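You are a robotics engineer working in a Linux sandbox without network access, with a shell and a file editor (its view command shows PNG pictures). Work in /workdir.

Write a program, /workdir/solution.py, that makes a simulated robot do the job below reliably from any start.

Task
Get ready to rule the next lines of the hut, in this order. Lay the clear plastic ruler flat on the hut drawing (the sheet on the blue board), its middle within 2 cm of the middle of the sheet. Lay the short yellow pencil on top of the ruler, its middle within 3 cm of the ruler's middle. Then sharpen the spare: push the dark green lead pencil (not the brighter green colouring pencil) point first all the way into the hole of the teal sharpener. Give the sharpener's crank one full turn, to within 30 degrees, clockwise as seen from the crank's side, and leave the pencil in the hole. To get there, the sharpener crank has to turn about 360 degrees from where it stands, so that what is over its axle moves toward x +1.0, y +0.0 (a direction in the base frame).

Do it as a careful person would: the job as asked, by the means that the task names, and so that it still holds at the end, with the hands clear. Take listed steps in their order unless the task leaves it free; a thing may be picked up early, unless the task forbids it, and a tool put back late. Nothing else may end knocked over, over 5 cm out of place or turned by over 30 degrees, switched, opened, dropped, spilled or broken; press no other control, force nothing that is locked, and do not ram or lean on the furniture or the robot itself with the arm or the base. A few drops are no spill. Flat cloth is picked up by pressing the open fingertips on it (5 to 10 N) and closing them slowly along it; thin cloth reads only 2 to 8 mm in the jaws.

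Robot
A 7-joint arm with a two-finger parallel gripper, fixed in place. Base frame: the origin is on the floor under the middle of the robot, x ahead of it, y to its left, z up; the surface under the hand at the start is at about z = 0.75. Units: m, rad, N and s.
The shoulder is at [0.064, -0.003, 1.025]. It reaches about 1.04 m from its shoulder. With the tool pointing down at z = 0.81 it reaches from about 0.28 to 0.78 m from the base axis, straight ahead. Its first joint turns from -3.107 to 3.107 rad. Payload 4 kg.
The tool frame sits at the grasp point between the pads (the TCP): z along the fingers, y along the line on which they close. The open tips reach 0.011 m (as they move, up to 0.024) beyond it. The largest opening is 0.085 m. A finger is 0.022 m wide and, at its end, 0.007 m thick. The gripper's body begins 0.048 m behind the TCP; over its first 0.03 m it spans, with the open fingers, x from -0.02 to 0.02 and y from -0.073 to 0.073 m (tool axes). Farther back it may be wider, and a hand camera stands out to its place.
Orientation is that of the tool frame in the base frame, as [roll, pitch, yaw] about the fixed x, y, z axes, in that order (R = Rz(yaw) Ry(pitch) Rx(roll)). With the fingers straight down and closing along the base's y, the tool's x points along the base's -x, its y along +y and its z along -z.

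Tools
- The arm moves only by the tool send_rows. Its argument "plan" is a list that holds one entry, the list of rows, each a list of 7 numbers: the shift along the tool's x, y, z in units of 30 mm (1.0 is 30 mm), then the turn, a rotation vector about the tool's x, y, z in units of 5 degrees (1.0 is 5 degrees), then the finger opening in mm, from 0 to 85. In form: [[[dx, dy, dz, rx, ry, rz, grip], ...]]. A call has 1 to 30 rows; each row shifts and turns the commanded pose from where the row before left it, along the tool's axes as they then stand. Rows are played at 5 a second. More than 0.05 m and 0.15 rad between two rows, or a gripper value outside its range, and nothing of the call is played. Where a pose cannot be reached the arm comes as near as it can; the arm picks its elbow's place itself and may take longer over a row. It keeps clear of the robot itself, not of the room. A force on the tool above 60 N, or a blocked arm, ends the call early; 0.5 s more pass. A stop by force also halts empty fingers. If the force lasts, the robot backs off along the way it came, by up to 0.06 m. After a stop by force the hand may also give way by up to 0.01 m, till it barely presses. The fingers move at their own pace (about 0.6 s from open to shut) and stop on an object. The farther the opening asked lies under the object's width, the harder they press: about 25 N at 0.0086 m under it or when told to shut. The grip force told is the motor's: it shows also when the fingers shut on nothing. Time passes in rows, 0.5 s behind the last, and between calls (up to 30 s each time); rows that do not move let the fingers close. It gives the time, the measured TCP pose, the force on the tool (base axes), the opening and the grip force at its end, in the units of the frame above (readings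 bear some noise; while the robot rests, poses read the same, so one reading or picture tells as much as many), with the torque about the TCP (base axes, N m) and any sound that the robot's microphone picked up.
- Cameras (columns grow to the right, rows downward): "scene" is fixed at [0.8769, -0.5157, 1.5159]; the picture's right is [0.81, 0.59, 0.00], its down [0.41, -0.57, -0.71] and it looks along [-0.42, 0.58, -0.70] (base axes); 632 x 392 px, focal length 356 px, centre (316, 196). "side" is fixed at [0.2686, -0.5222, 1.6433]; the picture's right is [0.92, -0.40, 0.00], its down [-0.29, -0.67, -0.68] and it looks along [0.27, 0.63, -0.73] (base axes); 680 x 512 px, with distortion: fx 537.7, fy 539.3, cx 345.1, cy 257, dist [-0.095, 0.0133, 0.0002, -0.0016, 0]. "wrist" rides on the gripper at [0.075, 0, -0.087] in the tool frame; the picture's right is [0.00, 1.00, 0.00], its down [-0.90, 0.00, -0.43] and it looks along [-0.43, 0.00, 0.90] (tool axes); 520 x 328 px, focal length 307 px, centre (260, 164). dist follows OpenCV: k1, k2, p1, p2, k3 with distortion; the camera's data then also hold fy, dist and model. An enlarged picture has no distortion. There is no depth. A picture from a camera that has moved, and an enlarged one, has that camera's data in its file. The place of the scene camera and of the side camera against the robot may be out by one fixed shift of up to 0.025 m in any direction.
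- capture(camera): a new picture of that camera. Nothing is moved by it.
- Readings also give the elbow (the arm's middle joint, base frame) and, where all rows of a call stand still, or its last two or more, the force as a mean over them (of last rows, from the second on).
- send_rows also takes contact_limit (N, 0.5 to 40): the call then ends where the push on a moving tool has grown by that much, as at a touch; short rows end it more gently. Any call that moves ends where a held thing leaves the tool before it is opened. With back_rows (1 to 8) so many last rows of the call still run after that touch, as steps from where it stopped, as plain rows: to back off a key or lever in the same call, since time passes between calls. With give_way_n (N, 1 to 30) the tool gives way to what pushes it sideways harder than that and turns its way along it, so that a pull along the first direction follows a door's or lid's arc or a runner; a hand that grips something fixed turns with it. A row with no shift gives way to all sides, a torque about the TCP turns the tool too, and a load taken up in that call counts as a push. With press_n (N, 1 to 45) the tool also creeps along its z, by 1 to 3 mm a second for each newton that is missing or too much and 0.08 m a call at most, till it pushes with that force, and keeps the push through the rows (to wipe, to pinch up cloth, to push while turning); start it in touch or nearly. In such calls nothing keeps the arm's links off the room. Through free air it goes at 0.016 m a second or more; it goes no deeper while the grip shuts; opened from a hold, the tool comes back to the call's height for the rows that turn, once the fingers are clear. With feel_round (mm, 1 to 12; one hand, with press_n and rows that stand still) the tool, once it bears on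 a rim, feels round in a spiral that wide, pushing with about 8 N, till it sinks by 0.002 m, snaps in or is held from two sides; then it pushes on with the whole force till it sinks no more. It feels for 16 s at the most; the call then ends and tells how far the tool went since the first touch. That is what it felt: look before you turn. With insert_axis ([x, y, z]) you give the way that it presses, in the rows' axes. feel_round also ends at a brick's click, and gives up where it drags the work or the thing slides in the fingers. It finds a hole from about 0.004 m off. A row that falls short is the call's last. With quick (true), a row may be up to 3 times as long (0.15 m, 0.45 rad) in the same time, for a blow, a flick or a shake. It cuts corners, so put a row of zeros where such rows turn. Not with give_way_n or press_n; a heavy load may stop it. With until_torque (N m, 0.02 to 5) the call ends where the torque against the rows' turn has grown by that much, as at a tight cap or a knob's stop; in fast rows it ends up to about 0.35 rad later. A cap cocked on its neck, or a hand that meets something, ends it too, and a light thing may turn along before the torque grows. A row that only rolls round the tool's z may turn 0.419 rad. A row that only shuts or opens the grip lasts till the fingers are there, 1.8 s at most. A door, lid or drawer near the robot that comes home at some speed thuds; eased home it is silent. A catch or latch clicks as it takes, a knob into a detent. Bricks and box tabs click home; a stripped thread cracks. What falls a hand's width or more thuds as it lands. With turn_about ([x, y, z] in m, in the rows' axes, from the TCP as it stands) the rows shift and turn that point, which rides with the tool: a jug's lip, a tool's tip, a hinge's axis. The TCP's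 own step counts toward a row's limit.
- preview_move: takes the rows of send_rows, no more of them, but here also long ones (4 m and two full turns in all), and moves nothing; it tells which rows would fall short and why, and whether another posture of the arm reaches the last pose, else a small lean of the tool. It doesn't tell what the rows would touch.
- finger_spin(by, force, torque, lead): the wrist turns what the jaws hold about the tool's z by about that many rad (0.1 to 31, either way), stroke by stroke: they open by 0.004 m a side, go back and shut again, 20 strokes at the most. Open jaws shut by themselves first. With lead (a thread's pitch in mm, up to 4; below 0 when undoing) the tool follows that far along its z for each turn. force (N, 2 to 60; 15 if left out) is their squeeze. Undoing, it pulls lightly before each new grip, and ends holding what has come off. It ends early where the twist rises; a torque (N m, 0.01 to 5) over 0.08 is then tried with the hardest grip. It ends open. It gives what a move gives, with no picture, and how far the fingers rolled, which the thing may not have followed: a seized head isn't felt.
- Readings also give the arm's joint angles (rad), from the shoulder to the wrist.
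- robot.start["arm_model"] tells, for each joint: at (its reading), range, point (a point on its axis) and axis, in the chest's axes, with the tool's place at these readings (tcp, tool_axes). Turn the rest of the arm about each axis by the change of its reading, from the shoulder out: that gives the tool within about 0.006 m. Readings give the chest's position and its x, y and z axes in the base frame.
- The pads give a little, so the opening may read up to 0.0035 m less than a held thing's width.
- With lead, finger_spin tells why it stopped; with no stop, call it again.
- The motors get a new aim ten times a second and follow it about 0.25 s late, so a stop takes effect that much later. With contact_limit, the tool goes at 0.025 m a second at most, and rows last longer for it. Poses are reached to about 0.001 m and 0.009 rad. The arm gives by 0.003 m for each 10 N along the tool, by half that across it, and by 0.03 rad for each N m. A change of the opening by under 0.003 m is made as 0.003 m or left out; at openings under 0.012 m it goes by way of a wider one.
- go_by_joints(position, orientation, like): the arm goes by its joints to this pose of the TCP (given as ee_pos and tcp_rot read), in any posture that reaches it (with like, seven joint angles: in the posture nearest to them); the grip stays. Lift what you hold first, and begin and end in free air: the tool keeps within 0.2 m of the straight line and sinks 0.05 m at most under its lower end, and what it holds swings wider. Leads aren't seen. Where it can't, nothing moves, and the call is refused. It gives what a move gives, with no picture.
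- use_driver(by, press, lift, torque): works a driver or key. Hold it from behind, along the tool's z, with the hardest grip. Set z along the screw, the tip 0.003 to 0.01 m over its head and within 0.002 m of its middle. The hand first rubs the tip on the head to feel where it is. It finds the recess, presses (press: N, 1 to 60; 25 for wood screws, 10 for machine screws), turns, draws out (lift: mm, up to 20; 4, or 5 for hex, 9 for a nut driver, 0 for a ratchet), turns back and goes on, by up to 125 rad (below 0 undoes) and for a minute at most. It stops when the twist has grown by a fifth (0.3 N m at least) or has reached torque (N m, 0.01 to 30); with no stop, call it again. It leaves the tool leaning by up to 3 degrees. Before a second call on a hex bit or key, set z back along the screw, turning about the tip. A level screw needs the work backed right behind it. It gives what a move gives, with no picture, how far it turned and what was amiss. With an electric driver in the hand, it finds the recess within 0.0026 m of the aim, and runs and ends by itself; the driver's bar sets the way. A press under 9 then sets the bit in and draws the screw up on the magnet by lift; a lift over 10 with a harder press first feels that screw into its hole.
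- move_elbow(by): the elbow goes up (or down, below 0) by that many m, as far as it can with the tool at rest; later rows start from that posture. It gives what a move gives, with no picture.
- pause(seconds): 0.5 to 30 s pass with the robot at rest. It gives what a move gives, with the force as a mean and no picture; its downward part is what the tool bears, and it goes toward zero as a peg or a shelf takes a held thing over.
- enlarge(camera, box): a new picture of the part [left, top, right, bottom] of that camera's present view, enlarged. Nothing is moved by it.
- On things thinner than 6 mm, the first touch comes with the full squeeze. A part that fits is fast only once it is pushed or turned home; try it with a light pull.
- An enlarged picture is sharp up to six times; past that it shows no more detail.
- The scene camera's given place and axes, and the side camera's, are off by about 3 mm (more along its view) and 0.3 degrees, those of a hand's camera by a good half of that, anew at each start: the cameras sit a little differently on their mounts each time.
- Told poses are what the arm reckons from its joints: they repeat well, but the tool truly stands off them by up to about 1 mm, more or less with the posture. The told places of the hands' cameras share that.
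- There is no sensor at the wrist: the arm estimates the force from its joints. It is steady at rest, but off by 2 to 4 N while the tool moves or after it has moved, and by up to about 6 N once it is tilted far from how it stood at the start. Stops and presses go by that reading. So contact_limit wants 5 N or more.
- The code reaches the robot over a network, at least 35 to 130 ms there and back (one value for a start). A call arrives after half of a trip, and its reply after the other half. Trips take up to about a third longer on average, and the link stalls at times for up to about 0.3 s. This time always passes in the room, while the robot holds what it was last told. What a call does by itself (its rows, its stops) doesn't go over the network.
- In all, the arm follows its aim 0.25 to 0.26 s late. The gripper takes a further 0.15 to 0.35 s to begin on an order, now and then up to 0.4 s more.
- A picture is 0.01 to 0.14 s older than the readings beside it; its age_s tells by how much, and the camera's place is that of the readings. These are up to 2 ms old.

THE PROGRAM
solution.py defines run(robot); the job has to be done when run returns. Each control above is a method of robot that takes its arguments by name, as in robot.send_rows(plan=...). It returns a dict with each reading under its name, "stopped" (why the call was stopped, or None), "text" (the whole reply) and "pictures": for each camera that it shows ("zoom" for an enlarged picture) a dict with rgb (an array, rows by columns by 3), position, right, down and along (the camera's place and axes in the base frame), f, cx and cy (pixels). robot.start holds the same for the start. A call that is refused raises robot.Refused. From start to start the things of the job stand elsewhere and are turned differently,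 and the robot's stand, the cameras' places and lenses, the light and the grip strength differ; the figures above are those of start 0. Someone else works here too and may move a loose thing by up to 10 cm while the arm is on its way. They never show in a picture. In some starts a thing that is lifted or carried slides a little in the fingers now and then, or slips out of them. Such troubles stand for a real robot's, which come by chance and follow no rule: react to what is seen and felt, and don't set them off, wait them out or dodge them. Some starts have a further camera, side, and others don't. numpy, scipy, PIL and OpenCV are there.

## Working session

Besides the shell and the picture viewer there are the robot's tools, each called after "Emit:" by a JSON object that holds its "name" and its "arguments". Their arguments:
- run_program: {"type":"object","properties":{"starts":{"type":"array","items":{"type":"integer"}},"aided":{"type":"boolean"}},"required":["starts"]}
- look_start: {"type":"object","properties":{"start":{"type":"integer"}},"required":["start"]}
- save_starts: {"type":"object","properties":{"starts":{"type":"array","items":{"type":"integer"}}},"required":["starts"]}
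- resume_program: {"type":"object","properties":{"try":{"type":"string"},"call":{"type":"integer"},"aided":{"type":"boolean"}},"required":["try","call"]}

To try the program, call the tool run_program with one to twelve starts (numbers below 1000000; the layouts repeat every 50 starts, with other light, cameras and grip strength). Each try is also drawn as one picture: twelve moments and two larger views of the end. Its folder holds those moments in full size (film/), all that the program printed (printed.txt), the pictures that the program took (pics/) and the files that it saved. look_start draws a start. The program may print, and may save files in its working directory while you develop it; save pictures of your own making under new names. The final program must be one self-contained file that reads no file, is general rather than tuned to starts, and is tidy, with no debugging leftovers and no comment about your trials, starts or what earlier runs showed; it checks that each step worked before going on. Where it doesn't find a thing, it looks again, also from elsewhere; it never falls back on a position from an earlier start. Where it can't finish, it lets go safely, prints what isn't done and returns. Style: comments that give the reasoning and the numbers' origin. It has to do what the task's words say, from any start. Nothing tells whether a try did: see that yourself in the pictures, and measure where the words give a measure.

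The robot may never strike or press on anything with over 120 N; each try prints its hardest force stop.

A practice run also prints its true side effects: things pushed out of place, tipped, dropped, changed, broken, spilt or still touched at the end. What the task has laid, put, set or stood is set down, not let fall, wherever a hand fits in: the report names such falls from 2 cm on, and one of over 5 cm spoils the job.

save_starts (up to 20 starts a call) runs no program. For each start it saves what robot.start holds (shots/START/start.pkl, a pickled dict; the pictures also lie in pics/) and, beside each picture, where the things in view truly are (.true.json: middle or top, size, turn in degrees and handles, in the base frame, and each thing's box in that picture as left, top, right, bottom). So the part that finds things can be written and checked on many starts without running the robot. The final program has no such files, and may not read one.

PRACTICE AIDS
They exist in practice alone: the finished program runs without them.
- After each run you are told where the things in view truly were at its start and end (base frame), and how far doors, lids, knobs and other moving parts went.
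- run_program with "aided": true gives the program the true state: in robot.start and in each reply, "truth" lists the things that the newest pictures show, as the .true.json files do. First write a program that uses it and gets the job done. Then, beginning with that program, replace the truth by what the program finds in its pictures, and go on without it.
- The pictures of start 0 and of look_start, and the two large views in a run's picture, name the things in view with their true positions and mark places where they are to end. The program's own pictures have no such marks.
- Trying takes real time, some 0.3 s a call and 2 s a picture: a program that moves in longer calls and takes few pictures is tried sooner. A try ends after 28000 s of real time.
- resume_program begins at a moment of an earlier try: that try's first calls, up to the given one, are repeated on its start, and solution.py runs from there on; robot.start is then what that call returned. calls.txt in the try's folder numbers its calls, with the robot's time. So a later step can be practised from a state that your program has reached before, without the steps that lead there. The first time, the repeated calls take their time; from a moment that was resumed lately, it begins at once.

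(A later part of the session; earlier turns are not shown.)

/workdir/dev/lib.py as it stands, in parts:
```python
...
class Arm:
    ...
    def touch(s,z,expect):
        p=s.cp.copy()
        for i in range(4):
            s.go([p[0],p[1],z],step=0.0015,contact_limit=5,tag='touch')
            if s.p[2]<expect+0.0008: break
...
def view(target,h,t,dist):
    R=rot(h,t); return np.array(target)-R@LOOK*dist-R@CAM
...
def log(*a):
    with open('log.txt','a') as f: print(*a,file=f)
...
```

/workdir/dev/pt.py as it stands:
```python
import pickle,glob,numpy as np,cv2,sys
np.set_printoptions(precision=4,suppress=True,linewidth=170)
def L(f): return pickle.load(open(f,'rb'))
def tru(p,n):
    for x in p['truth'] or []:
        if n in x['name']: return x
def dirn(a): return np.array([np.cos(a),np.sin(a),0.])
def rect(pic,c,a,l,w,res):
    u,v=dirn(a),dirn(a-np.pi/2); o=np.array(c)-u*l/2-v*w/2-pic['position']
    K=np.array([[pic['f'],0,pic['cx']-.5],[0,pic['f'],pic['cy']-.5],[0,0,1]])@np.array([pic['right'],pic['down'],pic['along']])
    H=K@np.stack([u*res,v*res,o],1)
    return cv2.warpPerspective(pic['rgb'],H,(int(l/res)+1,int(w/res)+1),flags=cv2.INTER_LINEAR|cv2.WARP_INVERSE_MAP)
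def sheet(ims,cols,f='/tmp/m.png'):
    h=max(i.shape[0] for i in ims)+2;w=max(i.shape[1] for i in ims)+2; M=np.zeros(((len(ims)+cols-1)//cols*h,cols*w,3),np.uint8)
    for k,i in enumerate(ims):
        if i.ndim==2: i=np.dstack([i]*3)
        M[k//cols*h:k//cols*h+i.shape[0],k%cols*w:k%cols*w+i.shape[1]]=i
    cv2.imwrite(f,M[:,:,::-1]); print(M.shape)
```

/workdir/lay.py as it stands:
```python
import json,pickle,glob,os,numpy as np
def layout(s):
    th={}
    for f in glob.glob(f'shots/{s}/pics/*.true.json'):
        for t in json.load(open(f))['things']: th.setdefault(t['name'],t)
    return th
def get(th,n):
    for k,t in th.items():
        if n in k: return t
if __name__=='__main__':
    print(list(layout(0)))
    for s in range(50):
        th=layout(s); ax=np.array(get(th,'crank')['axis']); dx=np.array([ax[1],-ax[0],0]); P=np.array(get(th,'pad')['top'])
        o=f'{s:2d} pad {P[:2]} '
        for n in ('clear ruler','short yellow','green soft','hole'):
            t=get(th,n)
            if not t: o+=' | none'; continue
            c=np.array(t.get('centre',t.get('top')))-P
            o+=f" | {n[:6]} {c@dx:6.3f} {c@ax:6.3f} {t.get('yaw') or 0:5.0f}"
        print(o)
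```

View /tmp/m.png

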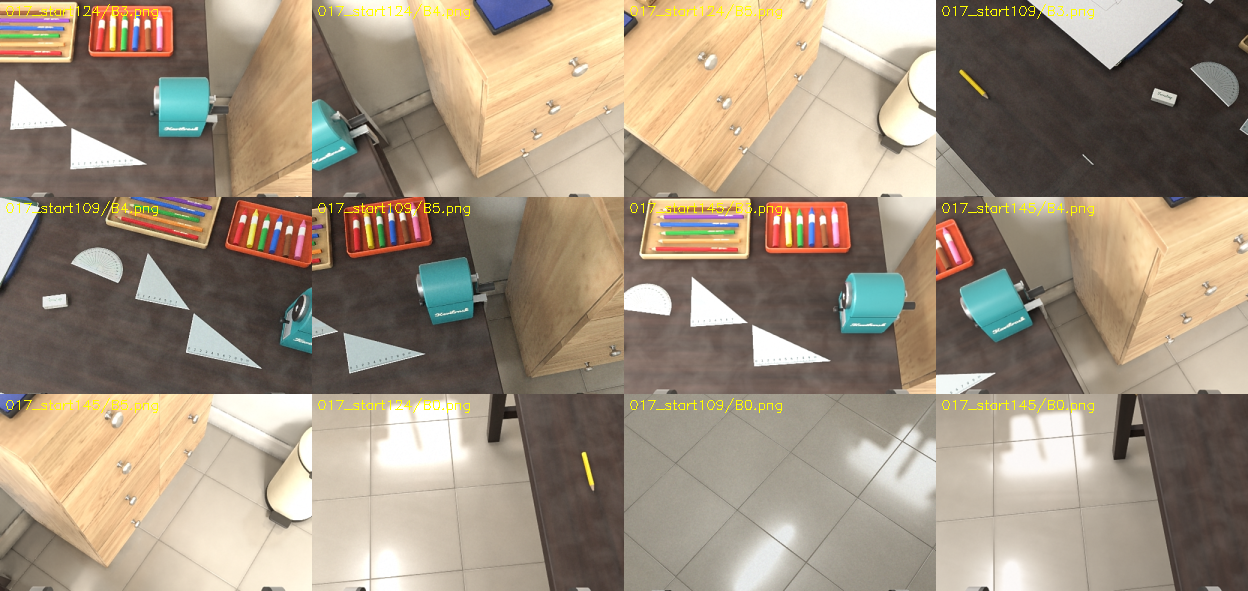

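```bash
cd /workdir; mkdir -p src; cat > src/a_head.py <<'EOF'
"""Lay the ruler on the drawing and the yellow pencil on it, then sharpen the green pencil.

Everything is found with the wrist camera. Each step is a loop of looking, acting and looking
again, so a thing that was moved or has slipped is simply found and taken anew.
Lengths are in metres and angles in radians, in the base frame unless said otherwise.
"""
from collections import namedtuple
from itertools import combinations, product

import cv2
import numpy as np
from numpy import radians
from numpy.linalg import norm
from scipy.optimize import least_squares
from scipy.spatial.transform import Rotation

UP = np.array([0.0, 0.0, 1.0])

# Heights and sizes of the things, measured in pictures and by touch. Heights only guide the
# eye and the approach: the last millimetres are always felt.
DESK_Z = 0.75
SHEET_Z = DESK_Z + 0.013  # board, pad and paper
SHEET_HALF = np.array([0.297, 0.210]) / 2  # A4
RULER_HALF = np.array([0.156, 0.028]) / 2
RULER_THICK = 0.002
PENCIL_RADIUS = 0.0035  # hexagonal, 7 mm over the flats
GREEN_LENGTH = 0.150
GREEN_PAINT = 0.135  # the rest is the bare point
YELLOW_PAINT = 0.076  # with the pale base of its point
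HOLE_Z = DESK_Z + 0.074
HOLE_DEPTH = 0.049  # from the metal disc on the sharpener's front
CRANK_RADIUS = 0.035
CRANK_ARM_BACK = 0.092  # behind that disc
HANDLE_BACK = 0.112  # where the fingers take the handle, clear of the crank's arm
HANDLE_WIDTH = 0.0137

# The arm, from its description and its arm_model.
SHOULDER = np.array([0.06, 0.0, 1.025])
UPPER_ARM, FOREARM, WRIST_TO_TCP = 0.4208, 0.3143, 0.3095
PAD_HALF = 0.011  # half a finger's width
OPEN = 0.085
CAMERA = np.array([0.075, 0.0, -0.087])  # in tool axes
WHOLE_FRAME = (0, 0, 520, 328)
ABOVE_FINGERS = (92, 0, 428, 212)  # the part of the frame that open fingers leave free
ABOVE_FINGERS_SLANT = radians(-15)  # its middle ray, against the fingers' direction

# The tool's pose. heading: where the camera's side points; tilt: fingers leaning that way.
Pose = namedtuple("Pose", "at heading tilt")
# A thing as seen. doubt is at most 1 where it was seen whole and looks as it should.
Sighting = namedtuple("Sighting", "middle heading doubt")


class Trouble(Exception):
    """A step cannot go on as planned."""


# ---------------------------------------------------------------------------- geometry

def along(angle):
    return np.array([np.cos(angle), np.sin(angle), 0.0])


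def axes(heading):
    """Rows: ahead, to the left, up."""
    return np.array([along(heading), along(heading + np.pi / 2), UP])


def bearing(vector):
    return np.arctan2(vector[1], vector[0])


def wrap(angle, period=2 * np.pi):
    return (angle + period / 2) % period - period / 2


def at_height(point, z):
    return np.array([point[0], point[1], z])


def apart(a, b):
    """Distance as seen from above."""
    return norm((a - b)[:2])


def offset_from(thing, points):
    """Points in a thing's own level axes: along it and across it."""
    return ((points - thing.middle) @ axes(thing.heading).T)[..., :2]


def covers(thing, half, points):
    return np.all(np.abs(offset_from(thing, points)) < half, axis=-1)


def tip_length(opening):
    """How far the fingertips reach beyond the TCP: they swing forward as they close."""
    return np.interp(opening, [0.008, 0.028, 0.04, 0.06, OPEN],
                     [0.024, 0.0233, 0.0219, 0.0186, 0.0107])


def attitude(heading, tilt):
    return Rotation.from_euler("ZY", [heading, -tilt]).as_matrix() @ np.diag([1.0, -1.0, -1.0])


def raised(pose, by):
    return pose._replace(at=pose.at + by * UP)


def shoulder_to_wrist(pose):
    return pose.at - WRIST_TO_TCP * attitude(pose.heading, pose.tilt)[:, 2] - SHOULDER


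def plain_posture(pose):
    """Turn, shoulder, elbow, wrist bend and roll that reach a pose with the elbow upward."""
    wrist = shoulder_to_wrist(pose)
    span = np.clip(norm(wrist), 0.2, UPPER_ARM + FOREARM - 1e-6)
    elbow = np.arccos((span**2 - UPPER_ARM**2 - FOREARM**2) / (2 * UPPER_ARM * FOREARM))
    shoulder = (np.arctan2(norm(wrist[:2]), wrist[2])
                - np.arctan2(FOREARM * np.sin(elbow), UPPER_ARM + FOREARM * np.cos(elbow)))
    turn = bearing(wrist)
    forearm = np.sin(shoulder + elbow) * along(turn) + np.cos(shoulder + elbow) * UP
    bend = np.arccos(forearm @ attitude(pose.heading, pose.tilt)[:, 2])
    return turn, shoulder, elbow, bend, wrap(pose.heading - turn)


def in_reach(*poses):
    """Whether the joints stay a little inside their ranges (elbow 0.04 to 2.53, bend 2.04,
    roll 3.05) and the upper arm leans forward: upright, it leaves the elbow free to swing."""
    for pose in poses:
        _, shoulder, elbow, bend, roll = plain_posture(pose)
        if not (shoulder > 0.08 and 0.36 < elbow < 2.48 and bend < 1.95 and abs(roll) < 2.85):
            return False
    return True


def tips_at(point, heading, tilt, opening):
    """The pose with the fingertips' middle over a point and their lowest edge at its height."""
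    fingers = attitude(heading, tilt)[:, 2]
    return Pose(point - tip_length(opening) * fingers + PAD_HALF * abs(np.sin(tilt)) * UP,
                heading, tilt)


def camera_at(point, heading, tilt):
    return Pose(point - attitude(heading, tilt) @ CAMERA, heading, tilt)


def tilts(wish, low=-40, high=60):
    """Tilts in steps of 2 degrees, those nearest to the wished one (in degrees) first."""
    return radians(sorted(range(low, high + 1, 2), key=lambda tilt: abs(tilt - wish)))


def first(options, what):
    for option in options:
        return option
    raise Trouble(f"{what} is out of reach")


EOF
cat > src/b_see.py <<'EOF'
# ---------------------------------------------------------------------------- pictures

class Picture:
    """A wrist picture with its projection and a mask of what the fingers leave clear."""

    def __init__(self, data, tcp, turn, opening, camera_error):
        self.turn = turn
        self.eye = np.array(data["position"], float) + turn @ camera_error
        lens = np.array([[data["f"], 0, data["cx"] - 0.5],
                         [0, data["f"], data["cy"] - 0.5], [0, 0, 1]])
        self.matrix = lens @ np.array([data["right"], data["down"], data["along"]])
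        # In logarithms, contrasts are the same at any exposure; the 8 calms grain in the dark.
        self.log = np.log(np.asarray(data["rgb"], np.float32) + 8)
        self.smooth = cv2.GaussianBlur(self.log, (0, 0), 0.7)
        self.clear = np.ones(self.log.shape[:2], np.uint8)
        gap, tip = opening / 2, tip_length(opening)
        pad = product((-0.013, 0.013), (gap, gap + 0.013), (tip + 0.001, tip - 0.04))
        knuckle = product((-0.021, 0.021), (gap + 0.004, gap + 0.055), (tip - 0.037, -0.055))
        for corners, side in product((list(pad), list(knuckle)), (1, -1)):
            self.fill(self.clear, tcp + (np.array(corners) * [1, side, 1]) @ turn.T, 0)

    def project(self, points):
        rays = (points - self.eye) @ self.matrix.T
        return rays[..., :2] / rays[..., 2:]

    def locate(self, pixels, z):
        rays = np.c_[pixels, np.ones(len(pixels))] @ np.linalg.inv(self.matrix).T
        return self.eye + rays * (z - self.eye[2]) / rays[:, 2:]

    def fill(self, mask, points, value):
        """Paint the outline of a convex body into a mask."""
        outline = cv2.convexHull(self.project(points).round().astype(np.int32))
        cv2.fillConvexPoly(mask, outline, value)

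    def colour(self, points):
        """Median logarithmic colour at these places, or NaN where none of them is in view."""
        u, v = self.project(points).round().astype(int).T
        rows, columns = self.clear.shape
        inside = (u >= 0) & (u < columns) & (v >= 0) & (v < rows)
        u, v = u[inside], v[inside]
        seen = self.smooth[v, u][self.clear[v, u] > 0]
        return np.median(seen, axis=0) if len(seen) else np.full(3, np.nan)

    def plan(self, z):
        """All that the picture shows of the level plane at height z."""
        rows, columns = self.clear.shape
        heading = bearing(self.turn[:, 0])
        corners = self.locate(list(product((0, columns), (0, rows))), z) @ axes(heading).T
        low, high = corners.min(axis=0), corners.max(axis=0)
        return Plan(self, self.smooth, (low + high) / 2 @ axes(heading), heading,
                    np.minimum(high - low, 1.2)[:2] / 2, 0.001)


class Plan:
    """A picture redrawn as seen from straight above; columns count along the heading."""

    def __init__(self, picture, image, middle, heading, half, step):
        count = np.round(np.array(half) / step).astype(int)
        self.steps = step * axes(heading)[:2]
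        self.origin = middle - count @ self.steps
        warp = picture.matrix @ np.vstack([self.steps, self.origin - picture.eye]).T
        size = tuple(int(n) for n in 2 * count + 1)
        self.log = cv2.warpPerspective(image, warp, size, borderMode=cv2.BORDER_REPLICATE,
                                       flags=cv2.INTER_LINEAR | cv2.WARP_INVERSE_MAP)
        self.clear = cv2.warpPerspective(picture.clear, warp, size,
                                         flags=cv2.INTER_NEAREST | cv2.WARP_INVERSE_MAP)

    def place(self, pixels):
        return self.origin + pixels @ self.steps

    def points(self, mask):
        return self.place(np.argwhere(mask & (self.clear > 0))[:, ::-1])

    def patches(self, mask, least):
        """The connected parts of a mask with at least so many pixels, as masks."""
        count, labels, stats, _ = cv2.connectedComponentsWithStats(
            (mask & (self.clear > 0)).astype(np.uint8))
        return [labels == k for k in range(1, count) if stats[k, cv2.CC_STAT_AREA] >= least]


def disc(size):
    return cv2.getStructuringElement(cv2.MORPH_ELLIPSE, (size, size))


def narrow(image, size):
    """By how much things narrower than size (pixels) rise over what is round them."""
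    return cv2.morphologyEx(image, cv2.MORPH_TOPHAT, disc(size))


def measure_stick(points):
    """Middle, heading, length and mean width of a long patch of millimetre pixels."""
    heading = bearing(np.linalg.eigh(np.cov(points[:, :2].T))[1][:, 1])
    ahead, across = offset_from(Sighting(points.mean(axis=0), heading, 0), points).T
    low, high = np.percentile(ahead, [0.5, 99.5])
    length = high - low + 0.0015
    middle = points.mean(axis=0) + (low + high) / 2 * along(heading)
    return middle, heading, length, np.sqrt(12) * across.std()


def strip(middle, heading, start, end, across=0.0):
    """A row of points along a heading."""
    return middle + np.array([[a, across, 0] for a in np.linspace(start, end, 15)]) @ axes(heading)


def by_doubt(sightings):
    return sorted(sightings, key=lambda sighting: sighting.doubt)


# ---------------------------------------------------------------------------- pencils

def green_paint(log):
    """High on green; low on teal and blue, where blue is as strong as green."""
    red, green, blue = np.moveaxis(log, -1, 0)
    return np.minimum(green - red, 3 * (green - blue))


def yellow_paint(log):
    """High on yellow, also where the dark desk makes the camera overexpose it to white."""
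    return log[..., 1] - 0.5 * log[..., 2]


def painted_sticks(picture, z, paint, threshold):
    """Measures of the pencil-thin patches of a paint, with pixels of the paint."""
    plan = picture.plan(z)
    mask = narrow(paint(plan.log), 15) > threshold
    mask = cv2.morphologyEx(mask.astype(np.uint8), cv2.MORPH_OPEN, disc(3))
    mask = cv2.morphologyEx(mask, cv2.MORPH_CLOSE, disc(5)) > 0
    sticks = (measure_stick(plan.points(patch)) for patch in plan.patches(mask, 120))
    return [stick for stick in sticks if stick[2] > 0.025 and 0.004 < stick[3] < 0.013]


def on_plain_ground(picture, middle, heading, length):
    """Desk, paper and floor are nearly grey; the trays and the pencils in them are not."""
    sides = [picture.colour(strip(middle, heading, -length / 2, length / 2, across))
             for across in (-0.016, -0.01, 0.01, 0.016)]
    return not any(np.ptp(side) > 0.45 for side in sides)


def yellow_pencils(picture, z):
    found = []
    for middle, heading, length, width in painted_sticks(picture, z, yellow_paint, 0.13):
        red, green, blue = np.transpose(
            [picture.colour(strip(middle, heading, -0.3 * length, 0.3 * length, across))
             for across in (-0.003, 0, 0.003)])
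        yellow = (green - blue - np.abs(red - green)).max() > 0.1
        overexposed = green[1] > np.log(250)
        if (yellow or overexposed) and on_plain_ground(picture, middle, heading, length):
            doubt = max(abs(length - YELLOW_PAINT) / 0.013, abs(width - 0.008) / 0.003)
            found.append(Sighting(middle, heading, doubt + (0 if yellow else 0.2)))
    return by_doubt(found)


def bare_wood(picture, end, heading):
    """How much the place just beyond a pencil's paint looks like a point: light, and unlike
    the ground beside it. Either sign alone fails where the pencil overhangs the pale floor."""
    tip, left, right = (picture.colour(strip(end, heading, 0.002, 0.007, across))
                        for across in (0, 0.008, -0.008))
    return tip[0] + 2 * min(np.abs(tip - left).max(), np.abs(tip - right).max())


def green_pencils(picture, z):
    """The heading is that of the point."""
    found = []
    for middle, heading, length, width in painted_sticks(picture, z, green_paint, 0.2):
        red, _, blue = picture.colour(strip(middle, heading, -0.3 * length, 0.3 * length))
        # The lead pencil is a bluish green; the colouring pencil is a grassy one.
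        if not blue > red or not on_plain_ground(picture, middle, heading, length):
            continue
        ahead, behind = (bare_wood(picture, middle + length / 2 * along(way), way)
                         for way in (heading, heading + np.pi))
        if behind > ahead:
            heading += np.pi
        doubt = max(abs(length - GREEN_PAINT) / 0.009, abs(width - 0.008) / 0.0035,
                    0 if abs(ahead - behind) > 0.4 else 1.5)
        tip = middle + (length / 2 + GREEN_LENGTH - GREEN_PAINT) * along(heading)
        found.append(Sighting(tip - GREEN_LENGTH / 2 * along(heading), heading, doubt))
    return by_doubt(found)


EOF
cat > dev/off.py <<'EOF'
import glob,pickle,sys,os,numpy as np
np.set_printoptions(precision=4,suppress=True,linewidth=170)
exec(''.join(open(f).read() for f in sorted(glob.glob('/workdir/src/[a-y]_*.py'))))
from pt import sheet as montage
def LP(f,err=np.zeros(3)):
    d=pickle.load(open(f,'rb')); p=Picture(d,d['ee'][0],d['ee'][1],d['w'],np.array(err)); p.truth=d['truth']; p.rgb=d['rgb']; return p
def tru(p,n):
    for x in p.truth or []:
        if n in x['name']: return x
EOF
cat > /tmp/t.py <<'EOF'
import sys,time; sys.path.insert(0,'dev')
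from off import *
for n,names,fn,paint,thr in (('yellow',('ye','ye0a','ye0b','ye_laid'),yellow_pencils,yellow_paint,.13),('green soft',('gr','gr0a','gr0b'),green_pencils,green_paint,.2)):
  for f in sorted(glob.glob('runs/01[347]*/*.pkl')):
        b=f.split('/')[-1][:-4]
        if b not in names: continue
        p=LP(f); t=tru(p,n)
        if not t: continue
        T=Sighting(np.array(t['centre']),radians(t['yaw']),0); r=fn(p,T.middle[2])
        st=[s for s in painted_sticks(p,T.middle[2],paint,thr) if apart(s[0],T.middle)<0.04]
        print(f.split('start')[1][:-4].ljust(12),[(round(s[2]*1000),round(s[3]*1000,1)) for s in st],*[((offset_from(T,s.middle)*1000).round(1).tolist(),round(np.degrees(wrap(s.heading-T.heading,np.pi if n=='yellow' else 2*np.pi)),1).item(),round(float(s.doubt),2)) for s in r])
EOF
python /tmp/t.py | sed 's/np.float64//g'
```

```text
24/ye0a      [(85, (10.6))] ([-2.6, -2.3], 0.0, 0.88)
24/ye0b      [(86, (9.7))] ([-1.8, -1.6], -0.4, 0.73)
24/ye_laid   [(76, (8.9))] ([-5.9, -2.0], -0.0, 0.3)
1/ye0a       [(80, (9.8))] ([-2.7, -0.5], -0.1, 0.61)
1/ye0b       [(60, (9.2)), (80, (8.9))] ([-2.8, -0.1], -0.1, 0.31)
1/ye_laid    []
12/ye0a      [(83, (9.6))] ([-2.8, 0.6], 0.7, 0.54)
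12/ye0b      [(84, (9.7))] ([-2.5, 0.3], -0.1, 0.58)
12/ye_laid   []
29/ye0a      [(82, (8.8))] ([-109.4, 124.7], 2.2, 0.38) ([-109.6, 79.8], -0.9, 0.43) ([-4.4, 0.2], -0.2, 0.5)
29/ye0b      [(82, (9.3))] ([-4.6, -0.2], -0.6, 0.45) ([-92.1, 80.1], -1.9, 2.9)
29/ye_laid   [(79, (8.4))] ([-5.1, -2.5], -0.6, 0.25)
37/ye0a      [(83, (9.6))] ([-2.7, 0.3], 0.2, 0.58)
37/ye0b      []
37/ye_laid   [(82, (9.5))] ([-1.2, 1.2], -0.9, 0.49)
44/ye0a      [(80, (9.4))] ([-6.5, -0.4], -0.5, 0.45)
44/ye0b      [(80, (9.1))] ([-6.6, -0.3], -0.6, 0.36)
44/ye_laid   [(80, (9.1))] ([-5.2, -2.7], -0.5, 0.37)
46/ye0a      [(83, (9.9))] ([-0.9, -0.2], -0.3, 0.64)
46/ye0b      [(83, (9.1))] ([-0.6, 0.0], 0.1, 0.53)
46/ye_laid   [(74, (8.6))] ([-4.1, -1.1], -0.4, 0.19)
5/ye0a       [(82, (9.2))] ([-3.2, -3.2], -0.5, 0.45)
5/ye0b       [(82, (8.8))] ([-3.3, -3.1], -0.6, 0.43)
5/ye_laid    [(74, (8.9))] ([-5.8, -3.7], 0.2, 0.3)
9/ye0a       [(83, (10.1))] ([-3.2, -1.6], 0.4, 0.71)
9/ye0b       [(82, (9.3))] ([-2.9, -1.5], -0.3, 0.45)
9/ye_laid    [(93, (10.8))] ([3.4, -2.5], -0.5, 1.32)
100/ye       [(80, (8.7))] ([-3.9, 0.8], -0.2, 0.33)
101/ye       [(82, (9.8))] ([-4.1, -0.3], 0.3, 0.61)
104/ye       [(82, (8.8))] ([-5.5, -2.1], -0.3, 0.5)
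109/ye       [(82, (9.8))] ([-5.0, -0.3], 0.3, 0.59)
113/ye       [(83, (10.3))] ([-2.4, -2.5], 0.1, 0.76)
124/ye       [(81, (9.7))] ([-1.8, 0.7], -0.1, 0.58)
126/ye       [(82, (9.6))] ([-3.8, -0.9], 0.0, 0.55)
132/ye       [(80, (8.6))] ([-4.5, -0.2], -0.3, 0.3)
137/ye       [(83, (9.0))] ([-5.0, 2.6], -0.2, 0.55)
138/ye       [(81, (9.6))] ([-5.3, 2.0], -0.2, 0.54)
145/ye       [(82, (9.8))] ([-3.8, 1.8], 0.1, 0.61)
146/ye       [(82, (9.6))] ([-3.5, -0.9], 0.1, 0.53)
24/gr0a      [(140, (8.9))] ([1.5, 0.9], -0.4, 0.61)
24/gr0b      [(141, (8.9))] ([1.4, 1.0], 0.3, 1.5)
1/gr0a       [(131, (8.9))] ([-3.4, 0.0], -0.7, 0.39)
1/gr0b       [(130, (8.4))] ([-3.4, -0.1], -0.5, 0.5)
12/gr0a      [(138, (8.5))] ([0.4, -0.1], 0.5, 0.3)
12/gr0b      [(138, (8.3))] ([-0.5, -0.6], 0.7, 1.5)
29/gr0a      [(136, (8.9))] ([1.8, 0.9], -0.4, 0.25)
29/gr0b      [(137, (8.1))] ([1.6, 1.1], -0.4, 1.5)
37/gr0a      [(135, (8.5))] ([-2.9, -1.0], -0.0, 0.14)
37/gr0b      [(137, (7.8))]
44/gr0a      [(133, (8.6))] ([-1.2, 3.1], -0.6, 0.17)
44/gr0b      [(88, (7.4))] ([-1.0, 2.8], -0.7, 5.28) ([-109.0, 3.0], 0.1, 12.06)
46/gr0a      [(134, (8.6))] ([-3.4, 1.9], 0.1, 0.16)
46/gr0b      [(91, (7.9))] ([-3.4, 1.9], 0.6, 4.94)
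5/gr0a       [(136, (8.6))] ([-2.4, 3.5], -0.4, 0.18)
5/gr0b       [(136, (7.9))] ([-2.3, 3.9], -0.7, 0.15)
9/gr0a       [(137, (8.4))] ([-0.3, -0.4], 0.7, 0.19)
9/gr0b       [(138, (8.0))] ([-2.0, -0.0], 0.7, 0.34)
100/gr       [(134, (8.4))] ([-2.0, -0.7], -0.1, 0.15)
101/gr       [(134, (8.8))] ([-0.1, -0.6], 0.2, 0.23)
104/gr       [(134, (8.4))] ([-0.9, 3.2], -0.3, 0.14)
109/gr       [(136, (8.6))] ([-0.9, 1.2], 0.5, 0.17)
113/gr       [(136, (9.1))] ([-0.6, 1.7], -0.2, 0.3)
124/gr       [(133, (8.5))] ([-2.9, 0.2], -0.1, 0.22)
126/gr       [(135, (8.7))] ([-0.8, -1.4], -0.4, 0.2)
132/gr       [(133, (8.6))] ([-0.4, 2.0], -0.7, 0.18)
137/gr       [(137, (8.7))] ([3.4, -0.3], -0.6, 0.21)
138/gr       [(135, (8.5))] ([1.1, 2.0], 0.4, 0.15)
145/gr       [(134, (8.7))] ([-1.6, 1.8], 0.1, 0.21)
146/gr       [(135, (8.6))] ([-1.1, -0.7], -0.1, 0.17)
```

```bash
cd /workdir; cat > /tmp/t.py <<'EOF'
import sys,time; sys.path.insert(0,'dev')
from off import *
ims=[]
for f,paint,thr in (('29/ye0a',yellow_paint,.13),('44/gr0b',green_paint,.2),('46/gr0b',green_paint,.2),('9/ye_laid',yellow_paint,.13)):
    p=LP(f'runs/014_start{f}.pkl'); ims.append(p.rgb)
    pl=p.plan(0.7535); m=narrow(paint(pl.log),15); im=(np.clip(m/thr/2,0,1)*255).astype(np.uint8)*pl.clear; im=cv2.rotate(im,cv2.ROTATE_90_COUNTERCLOCKWISE)[:,::-1]; ims.append(cv2.resize(im,(520,328)))
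montage([cv2.resize(i,None,fx=.7,fy=.7) for i in ims],4)
G=[];B=[]
for f in sorted(glob.glob('runs/01[347]*/*.pkl')):
    b=f.split('/')[-1][:-4]
    if not (b[:2] in('ye','gr','sv') or b[0] in 'AB'): continue
    p=LP(f)
    for n,paint,thr in (('yellow',yellow_paint,.13),('green soft',green_paint,.2)):
        t=tru(p,n)
        for m,h,l,w in painted_sticks(p,0.7535,paint,thr):
            sides=[p.colour(strip(m,h,-l/2,l/2,a)) for a in (-0.016,-0.01,0.01,0.016)]
            c=np.nanmax(np.ptp(sides,axis=1)); col=p.colour(strip(m,h,-.3*l,.3*l))
            (G if t and apart(m,np.array(t['centre']))<0.06 else B).append((n[0],f[-22:-4],round(float(c),2),round(l*1000),round(w*1000,1),np.exp(col).round()-8,m[:2].round(2)))
print(len(G),len(B))
for g in sorted(G,key=lambda g:-g[2])[:8]: print(g)
print('bad')
for g in sorted([b for b in B if (b[0]=='y' and 66<b[3]<92) or (b[0]=='g' and 100<b[3]<150)],key=lambda g:g[2])[:60]: print(*g)
EOF
python /tmp/t.py 2>/dev/null | sed 's/np.float64//g'
```

```text
(464, 1464, 3)
216 664
('y', 'ns/014_start1/ye0b', 1.13, 60, (9.4), array([149., 150., 154.], dtype=float32), array([0.5 , 0.52]))
('y', '14_start44/ye_held', 0.45, 111, (10.6), array([244., 180.,   5.], dtype=float32), array([0.39, 0.32]))
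('y', 's/014_start44/ye0a', 0.42, 81, (9.4), array([254., 243., 159.], dtype=float32), array([0.39, 0.34]))
('y', 's/014_start44/ye0b', 0.42, 80, (9.1), array([255., 247., 162.], dtype=float32), array([0.39, 0.34]))
('y', 'ns/014_start44/sv1', 0.41, 82, (10.9), array([230., 168.,   3.], dtype=float32), array([0.39, 0.34]))
('g', '14_start44/gr_grip', 0.39, 66, (6.8), array([65., 94., 69.], dtype=float32), array([ 0.28, -0.13]))
('g', 's/014_start44/gr0b', 0.38, 88, (7.4), array([58., 78., 60.], dtype=float32), array([ 0.27, -0.12]))
('g', 'ns/014_start44/sv4', 0.38, 133, (8.8), array([51., 79., 57.], dtype=float32), array([ 0.25, -0.1 ]))
bad
y ns/014_start9/gr0b 0.09 68 4.9 [156. 173. 150.] [ 0.47 -0.17]
g 014_start1/gr_left 0.1 118 8.7 [ 83. 123. 106.] [ 0.6  -0.01]
y ns/014_start9/gr0b 0.1 79 7.1 [42. 77. 64.] [ 0.42 -0.23]
g 014_start9/gr_left 0.1 124 9.6 [58. 99. 82.] [ 0.52 -0.39]
y uns/014_start1/sv4 0.11 88 11.1 [252. 252. 253.] [0.2  0.06]
g 014_start5/gr_left 0.11 123 9.0 [56. 96. 78.] [ 0.6  -0.11]
y 014_start46/gr_pre 0.12 74 12.5 [227. 247. 252.] [ 0.52 -0.09]
y /014_start1/gr_pre 0.13 88 12.3 [210. 232. 240.] [ 0.52 -0.03]
y /014_start5/gr_pre 0.13 75 8.2 [ 68. 111.  92.] [ 0.6  -0.14]
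y 014_start1/gr_held 0.14 79 7.3 [ 58. 123.  97.] [0.42 0.01]
y ns/014_start19/sv3 0.15 85 11.0 [161. 163. 162.] [0.2  0.16]
y uns/014_start5/sv3 0.15 81 10.9 [154. 161. 160.] [ 0.19 -0.05]
y uns/014_start9/sv3 0.15 75 9.4 [179. 193. 203.] [ 0.61 -0.29]
y ns/014_start19/sv4 0.16 88 11.2 [254. 254. 254.] [0.2  0.05]
y ns/017_start113/A3 0.19 89 8.0 [51. 97. 74.] [0.45 0.29]
g 13_start24/gr_left 0.2 125 10.2 [ 73. 116.  90.] [0.65 0.09]
y 013_start24/gr_pre 0.2 75 8.9 [62. 98. 78.] [0.65 0.06]
y 014_start12/gr_pre 0.2 74 8.6 [63. 99. 76.] [ 0.5  -0.42]
y ns/017_start145/A2 0.2 75 6.0 [ 78. 138. 108.] [0.46 0.36]
y ns/017_start104/A1 0.21 87 4.7 [ 98. 143. 117.] [0.33 0.11]
y ns/017_start132/B3 0.21 88 6.2 [243. 240. 236.] [0.91 0.08]
y ns/017_start146/A3 0.21 87 5.5 [ 57. 101.  81.] [0.23 0.17]
y ns/013_start24/sv0 0.22 85 5.7 [40. 76. 58.] [0.27 0.33]
y ns/013_start24/sv2 0.22 68 5.2 [42. 75. 57.] [0.27 0.33]
g 14_start12/gr_left 0.22 123 9.4 [ 74. 114.  90.] [ 0.52 -0.4 ]
g 14_start29/gr_left 0.23 122 9.2 [ 79. 111.  87.] [ 0.6  -0.01]
y 014_start29/gr_pre 0.23 87 8.3 [ 86. 110.  93.] [ 0.6  -0.03]
y ns/014_start29/sv3 0.23 84 10.5 [185. 177. 172.] [0.2  0.16]
y ns/014_start29/sv4 0.23 88 10.8 [254. 254. 253.] [0.2  0.06]
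y uns/014_start6/sv3 0.23 74 12.0 [174. 170. 164.] [ 0.19 -0.07]
y 13_start24/gr_held 0.24 78 8.0 [ 51. 106.  79.] [0.27 0.34]
y 14_start12/gr_grip 0.24 67 6.9 [ 62. 127.  96.] [ 0.39 -0.14]
y 14_start12/gr_held 0.24 85 8.1 [ 70. 142. 107.] [ 0.4  -0.14]
g 14_start37/gr_left 0.25 121 9.1 [ 77. 112.  89.] [ 0.6  -0.06]
y 014_start37/gr_pre 0.25 70 8.5 [49. 87. 65.] [ 0.59 -0.09]
y ns/017_start113/B2 0.25 83 11.2 [172. 173. 163.] [0.94 0.15]
y 14_start29/gr_held 0.26 76 6.3 [ 99. 161. 130.] [0.43 0.29]
y ns/017_start145/B2 0.26 74 12.3 [201. 195. 183.] [0.94 0.15]
y 13_start24/gr_grip 0.27 75 7.8 [ 52. 106.  80.] [0.26 0.36]
y ns/017_start100/B0 0.27 78 8.9 [185. 173. 145.] [0.24 0.8 ]
y ns/017_start137/B2 0.28 90 11.5 [170. 165. 153.] [0.89 0.14]
y s/014_start29/ye0a 0.29 74 8.0 [254. 249. 240.] [0.56 0.88]
y s/014_start29/ye0a 0.29 74 7.2 [253. 247. 237.] [0.51 0.88]
y ns/017_start104/B2 0.31 68 11.8 [225. 215. 201.] [0.94 0.14]
g 14_start44/gr_left 0.33 121 9.3 [ 83. 117.  88.] [ 0.6  -0.16]
y 014_start44/gr_pre 0.33 88 7.7 [69. 88. 69.] [ 0.6  -0.18]
y 14_start44/gr_grip 0.41 75 7.1 [59. 84. 63.] [ 0.28 -0.13]
g ns/017_start132/B3 0.63 137 10.7 [ 78. 208.  98.] [0.78 0.11]
g 14_start29/ye_laid 0.64 118 6.3 [36. 52. 42.] [0.72 0.46]
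g ns/017_start104/B3 0.7 136 11.0 [ 83. 210.  98.] [0.83 0.16]
g ns/017_start100/B2 0.72 109 6.0 [35. 52. 43.] [0.77 0.42]
g ns/017_start124/B3 0.72 118 11.2 [ 83. 214.  96.] [0.83 0.25]
y ns/017_start109/B4 0.75 71 9.8 [163. 134.  97.] [ 0.78 -0.46]
g 014_start9/ye_laid 0.76 137 5.4 [29. 47. 42.] [ 0.95 -0.14]
g ns/017_start113/B3 0.78 137 11.0 [ 84. 205. 101.] [0.82 0.16]
g ns/017_start113/B3 0.78 139 7.1 [190. 158. 116.] [0.87 0.16]
g ns/017_start137/B3 0.79 138 10.8 [ 73. 173.  80.] [0.78 0.11]
g ns/017_start145/B3 0.8 137 11.0 [ 89. 222. 104.] [0.83 0.16]
g ns/017_start146/B3 0.81 138 10.9 [ 83. 214. 103.] [0.77 0.11]
g ns/017_start101/B3 0.82 140 8.4 [184. 154. 109.] [0.82 0.16]
```

View /tmp/m.png

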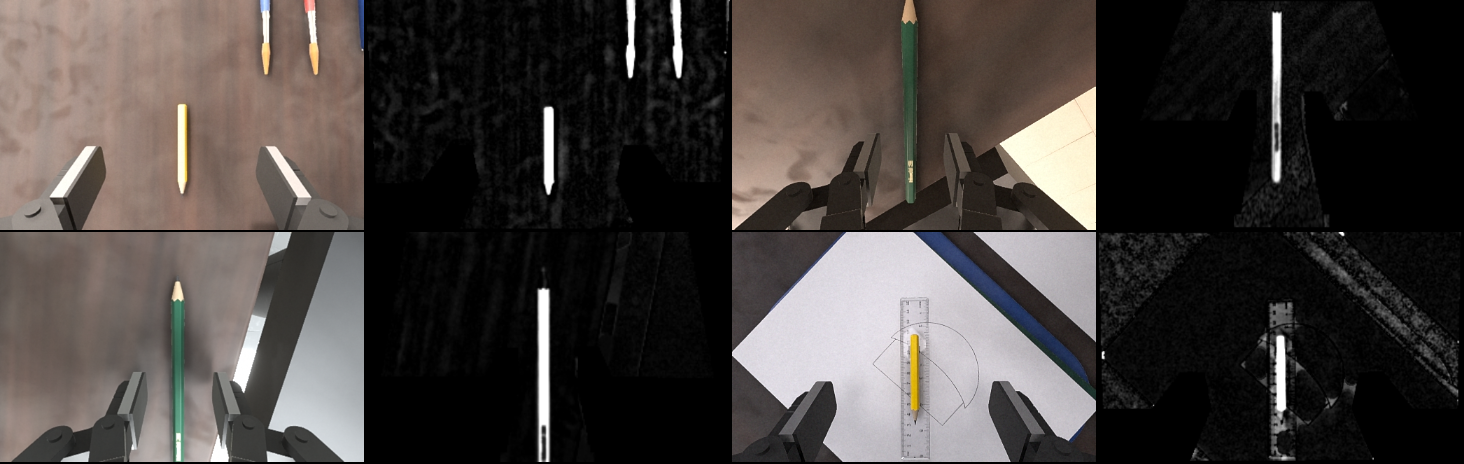

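```bash
cd /workdir; python - <<'EOF'
s=open('src/b_see.py').read()
i=s.index('def painted_sticks')
s=s[:i]+'''def painted_sticks(picture, z, paint, least):
    """Middle, heading, length and width of each pencil-thin patch of a paint."""
    plan = picture.plan(z)
    ridge = narrow(paint(plan.log), 15)
    # A third of the nearby peak keeps the ruler's ticks and the desk's grain off a pencil.
    mask = ridge > np.maximum(least, cv2.dilate(ridge, disc(21)) / 3)
    mask = cv2.morphologyEx(mask.astype(np.uint8), cv2.MORPH_CLOSE, disc(5)) > 0
    sticks = (measure_stick(plan.points(patch)) for patch in plan.patches(mask, 120))
    return [stick for stick in sticks if stick[2] > 0.025 and 0.004 < stick[3] < 0.013]


def stick_doubt(picture, stick, painted):
    """A pencil is 8 mm wide, shows both its ends, and lies on nearly grey ground: desk or
    paper, with ratios of 1.6 between colours at most, against 1.9 or more in the trays."""
    middle, heading, length, width = stick
    ground = [picture.colour(strip(middle, heading, -length / 2, length / 2, across))
              for across in (-0.016, -0.01, 0.01, 0.016)]
    beyond = [picture.colour(strip(middle, way, length / 2 + 0.005, length / 2 + 0.007))
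              for way in (heading, heading + np.pi)]
    return max(abs(length - painted) / 0.011, abs(width - 0.008) / 0.003,
               np.nan_to_num(np.ptp(ground, axis=1)).max() / 0.6,
               1.2 if np.isnan(beyond).any() else 0)


def yellow_pencils(picture, z):
    found = []
    for stick in painted_sticks(picture, z, yellow_paint, 0.13):
        middle, heading, length, _ = stick
        # The top may glare white, so any one of the three upper facets will do.
        red, green, blue = np.transpose(
            [picture.colour(strip(middle, heading, -0.3 * length, 0.3 * length, across))
             for across in (-0.003, 0, 0.003)])
        if np.any((green - blue - np.abs(red - green) > 0.04) & (green > np.log(110))):
            found.append(Sighting(middle, heading, stick_doubt(picture, stick, YELLOW_PAINT)))
    return found


def bare_wood(picture, end, heading):
    """How much the place just beyond a pencil's paint looks like a point: light, and unlike
    the ground beside it. Either sign alone fails where the pencil overhangs the pale floor."""
    tip, left, right = (picture.colour(strip(end, heading, 0.002, 0.007, across))
                        for across in (0, 0.008, -0.008))
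    return tip[0] + 2 * min(np.abs(tip - left).max(), np.abs(tip - right).max())


def green_pencils(picture, z):
    """The heading is that of the point."""
    found = []
    for stick in painted_sticks(picture, z, green_paint, 0.2):
        middle, heading, length, _ = stick
        red, green, blue = picture.colour(strip(middle, heading, -0.3 * length, 0.3 * length))
        # Green over blue is about 1.3 on the lead pencil and 2 on the colouring pencil.
        if not (green > red and 0 < green - blue < np.log(1.65)):
            continue
        ahead, behind = (bare_wood(picture, middle + length / 2 * along(way), way)
                         for way in (heading, heading + np.pi))
        if behind > ahead:
            heading += np.pi
        doubt = max(stick_doubt(picture, stick, GREEN_PAINT),
                    0 if abs(ahead - behind) > 0.4 else 1.5)
        point = middle + (length / 2 + GREEN_LENGTH - GREEN_PAINT) * along(heading)
        found.append(Sighting(point - GREEN_LENGTH / 2 * along(heading), heading, doubt))
    return found


'''
open('src/b_see.py','w').write(s)
s=open('src/a_head.py').read().replace('YELLOW_PAINT = 0.076','YELLOW_PAINT = 0.078').replace('GREEN_PAINT = 0.135','GREEN_PAINT = 0.134'); open('src/a_head.py','w').write(s)
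EOF
cat > src/c_see2.py <<'EOF'
# ---------------------------------------------------------------------------- ruler

def light_bars(picture):
    """Short bright lines on the desk: the clear ruler's ends catch the light."""
    plan = picture.plan(DESK_Z + RULER_THICK / 2)
    grey = plan.log.mean(axis=2)
    ridge = narrow(grey, 9)
    found = []
    for patch in plan.patches(ridge > np.maximum(0.15, cv2.dilate(ridge, disc(9)) / 3), 30):
        middle, heading, length, width = measure_stick(plan.points(patch))
        if 0.017 < length < 0.038 and width < 0.007:
            bar, left, right = (picture.colour(strip(middle, heading, -0.01, 0.01, across))
                                for across in (0, 0.008, -0.008))
            doubt = (abs(length - 2 * RULER_HALF[1]) / 0.008 + np.abs(left - right).max() / 0.3
                     + np.ptp(bar) / 0.5)
            if doubt < 3:
                found.append(Sighting(middle, heading + np.pi / 2, doubt))
    return found


def ruler_hints(pictures):
    """Where to look for the ruler: between two bars that face each other, else at one."""
    bars = [bar for picture in pictures for bar in light_bars(picture)]
    hints = [bar._replace(doubt=3 + bar.doubt) for bar in bars]
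    for a, b in combinations(bars, 2):
        way = bearing(b.middle - a.middle)
        askew = max(abs(wrap(bar.heading - way, np.pi)) for bar in (a, b))
        if abs(apart(a.middle, b.middle) - 2 * RULER_HALF[0]) < 0.012 and askew < radians(10):
            hints.append(Sighting((a.middle + b.middle) / 2, way, 1 + (a.doubt + b.doubt) / 4))
    return hints


def rolled(image, rows, columns=0):
    return np.roll(image, (-rows, -columns), (0, 1))


def rims(log, clear, step):
    """How much a rim along the rows stands out from the ground beyond it, for a clear body
    above it and for one below. Opaque things don't count: they differ from their ground."""
    def pixels(length):
        return max(1, round(length / step))

    run, fine, aside = pixels(0.02) | 1, pixels(0.0008), pixels(0.0055)
    colour = cv2.blur(log, (run, 1))
    grey = cv2.transform(colour, np.full((1, 3), 1 / 3))
    before, after = rolled(grey, -fine), rolled(grey, fine)
    sharp = np.abs(after - before) + np.abs(after + before - 2 * grey)
    sharp = np.log(cv2.blur(sharp, (1, 2 * fine + 1)) + 0.006)  # 0.006: the grain's share
    ground = cv2.blur(sharp, (1, pixels(0.003) | 1))
    unlike = np.maximum.reduce(cv2.split(cv2.absdiff(rolled(colour, aside), rolled(colour, -aside))))
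    weight = np.clip(2 - unlike / 0.2, 0, 1) * cv2.erode(
        clear, np.ones((2 * aside + 3, run), np.uint8), borderValue=0)
    return [weight * np.clip(sharp - rolled(ground, way * aside), -1, 3) for way in (1, -1)]


def match_ruler(picture, near, reach, headings, step):
    """The best fit of the ruler's outline within reach of a point: score, middle, heading."""
    best = (-np.inf,)
    for heading in headings:
        plan = Plan(picture, picture.log, near, heading, RULER_HALF + 0.016 + reach, step)
        long, wide = np.round((RULER_HALF - [0.001, 0.0005]) / step).astype(int)
        sides = [rolled(cv2.blur(np.minimum(rim, 1.5), (round(0.135 / step) | 1, 1)), way * wide)
                 for rim, way in zip(rims(plan.log, plan.clear, step), (1, -1))]
        ends = [rolled(rim.T, 0, way * long) for rim, way in
                zip(rims(cv2.transpose(plan.log), cv2.transpose(plan.clear), step), (1, -1))]
        # The weaker side counts most, since any long line makes one side.
        score = 3 * np.minimum(*sides) + (sum(sides) + sum(ends)) / 2
        border = np.round((RULER_HALF + 0.016) / step).astype(int)
        score = score[border[1]:-border[1], border[0]:-border[0]]
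        pixel = np.unravel_index(score.argmax(), score.shape)[::-1]
        if score.max() > best[0]:
            best = score.max(), plan.place(border + pixel), heading
    return best


def fit_ruler(picture, near, reach, heading=0.0, spread=np.pi / 2):
    """Search coarsely, then finely. A ruler in full view scores 7 to 9, bare ground under 4."""
    coarse = heading + np.arange(-spread, spread + 1e-6, radians(2.5))
    _, near, heading = match_ruler(picture, near, reach, coarse, 0.001)
    fine = heading + radians(np.arange(-2, 2.1, 0.5))
    score, middle, heading = match_ruler(picture, near, 0.004, fine, 0.0005)
    return Sighting(middle, heading, 5 / max(score, 1))


# ---------------------------------------------------------------------------- sheet and desk

def drawing_sheets(picture):
    """White patches with the blue board showing beside them; a blank sheet lies apart from it."""
    plan = picture.plan(SHEET_Z)
    red, green, blue = cv2.split(plan.log)
    board = (blue - red > 0.45) & (blue - green > 0.25) & (plan.clear > 0)
    pale = plan.log.min(axis=2)
    white = (pale > np.percentile(pale[plan.clear > 0], 95) - 0.6).astype(np.uint8)
    white = cv2.morphologyEx(cv2.morphologyEx(white, cv2.MORPH_CLOSE, disc(3)),
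                             cv2.MORPH_OPEN, disc(15))
    found = []
    for patch in plan.patches(white > 0, 8000):
        fringe = np.count_nonzero(board & (cv2.dilate(patch.astype(np.uint8), disc(29)) > 0))
        (x, y), sides, turn = cv2.minAreaRect(plan.points(patch)[:, :2].astype(np.float32) * 1000)
        misfit = np.abs(np.sort(sides)[::-1] / 1000 - 2 * SHEET_HALF).max()
        if fringe > 100:
            heading = radians(turn if sides[0] > sides[1] else turn + 90)
            found.append((Sighting(np.array([x / 1000, y / 1000, SHEET_Z]), heading,
                                   max(misfit / 0.016, 600 / fringe)),fringe,sides))
    return found


def desk_edge(pictures):
    """The desk's near edge: the longest line near the robot with pale floor before dark wood.
    The middle is its point nearest to the base, and the heading leads onto the desk."""
    points, ways, eyes = [], [], []
    for picture in pictures:
        plan = picture.plan(DESK_Z)
        grey = cv2.GaussianBlur(np.exp(plan.log.mean(axis=2)), (0, 0), 1.5)
        dx, dy = cv2.Sobel(grey, cv2.CV_32F, 1, 0), cv2.Sobel(grey, cv2.CV_32F, 0, 1)
        steep = np.hypot(dx, dy)
        mask = (steep > 0.7 * grey) & (steep > 0.9 * cv2.dilate(steep, disc(5))) & (plan.clear > 0)
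        points.append(plan.points(mask))
        ways.append(-(np.c_[dx[mask], dy[mask]] / steep[mask, None]) @ axes(bearing(plan.steps[0]))[:2])
        eyes.append(np.tile(picture.eye, (len(points[-1]), 1)))
    points, ways, eyes = np.vstack(points), np.vstack(ways), np.vstack(eyes)
    best = (0,)
    for heading in radians(np.arange(-90, 90, 0.5)):
        facing = ways @ along(heading) > np.cos(radians(12))
        votes, bins = np.histogram(points[facing] @ along(heading), 70, (0.12, 0.47))
        votes = votes[1:] + votes[:-1]
        if votes.max() > best[0]:
            best = votes.max(), heading, bins[votes.argmax() + 1], facing
    if best[0] < 300:
        return None
    _, heading, distance, facing = best
    on_line = facing & (np.abs(points @ along(heading) - distance) < 0.008)
    # From over the floor the desk's side shows, and its lower edge would be taken for the top.
    from_above = on_line & (eyes @ along(heading) > distance)
    chosen = points[from_above if from_above.sum() > 200 else on_line, :2].astype(np.float32)
    dx, dy, x, y = cv2.fitLine(chosen * 1000, cv2.DIST_HUBER, 0, 0.01, 0.01).ravel()
    heading += wrap(np.arctan2(dy, dx) + np.pi / 2 - heading, np.pi)
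    distance = np.array([x, y, 0]) / 1000 @ along(heading)
    return Sighting(at_height(distance * along(heading), DESK_Z), heading, 0)


def outlines(picture):
    """Points on the outlines of whatever lies on the desk; its grain is fainter than this."""
    plan = picture.plan(DESK_Z + PENCIL_RADIUS)
    steps = cv2.morphologyEx(cv2.GaussianBlur(plan.log, (0, 0), 1), cv2.MORPH_GRADIENT, disc(3))
    whole = cv2.erode(plan.clear, disc(7)) > 0
    return plan.points((steps.max(axis=2) > 0.2) & whole)


EOF
cat > /tmp/t.py <<'EOF'
import sys,time; sys.path.insert(0,'dev')
from off import *
from lay import layout,get
def rep(T,r,per=np.pi): return [((offset_from(T,s.middle)*1000).round().astype(int).tolist(),round(np.degrees(wrap(s.heading-T.heading,per)),1).item(),round(float(s.doubt),2)) for s in by_doubt(r)]
ims=[]
for d in sorted(glob.glob('runs/017*')):
    s=int(d[-3:]); th=layout(s%50); P=[LP(f) for f in sorted(glob.glob(d+'/[AB]?.pkl'))]
    T={n:Sighting(np.array(get(th,n)['centre']),radians(get(th,n)['yaw']),0) for n in ('clear ruler','short yellow','green soft')}
    ax=np.array(get(th,'crank')['axis']); hn=bearing(ax); pad=np.array(get(th,'pad')['top']); S=Sighting(pad-0.005*along(hn-np.pi/2)+0.002*ax,hn,0)
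    t=time.time(); e=desk_edge(P); print('==',s,'edge',round((norm(e.middle[:2])-(pad@along(hn-np.pi/2)-0.41))*1000,1),round(np.degrees(e.heading-hn+np.pi/2),2),round(time.time()-t,1))
    on=lambda r:[x for x in r if offset_from(e,x.middle)[0]>-0.005 and apart(x.middle,SHOULDER)<0.95]
    print(' ye',rep(T['short yellow'],on([x for p in P for x in yellow_pencils(p,0.7535)]))[:3])
    print(' gr',rep(T['green soft'],on([x for p in P for x in green_pencils(p,0.7535)]),2*np.pi)[:3])
    print(' ru',rep(T['clear ruler'],on(ruler_hints(P)))[:3])
    print(' sh',rep(S,on([x[0] for p in P for x in drawing_sheets(p)]))[:3],'|',[(rep(S,[x[0]]),x[1],np.round(x[2]).tolist()) for x in drawing_sheets(LP(d+'/sheet.pkl'))],round(time.time()-t,1))
    o=np.vstack([outlines(p) for p in P]); q=(offset_from(e,o)*500+[20,250]).astype(int); im=np.zeros((300,750),np.uint8); k=(q>=0).all(1)&(q<[300,750]).all(1); im[299-q[k,0],749-q[k,1]]=255; ims.append(cv2.resize(im,None,fx=.65,fy=.65,interpolation=cv2.INTER_AREA))
montage(ims,3)
EOF
PYTHONPATH=. python /tmp/t.py | sed 's/np.float64//g'
```

```text
Traceback (most recent call last):
  File "/tmp/t.py", line 2, in <module>
    from off import *
  File "/workdir/dev/off.py", line 3, in <module>
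    exec(''.join(open(f).read() for f in sorted(glob.glob('/workdir/src/[a-y]_*.py'))))
    ~~~~^^^^^^^^^^^^^^^^^^^^^^^^^^^^^^^^^^^^^^^^^^^^^^^^^^^^^^^^^^^^^^^^^^^^^^^^^^^^^^^
  File "<string>", line 10, in <module>
ModuleNotFoundError: No module named 'cv2'
```

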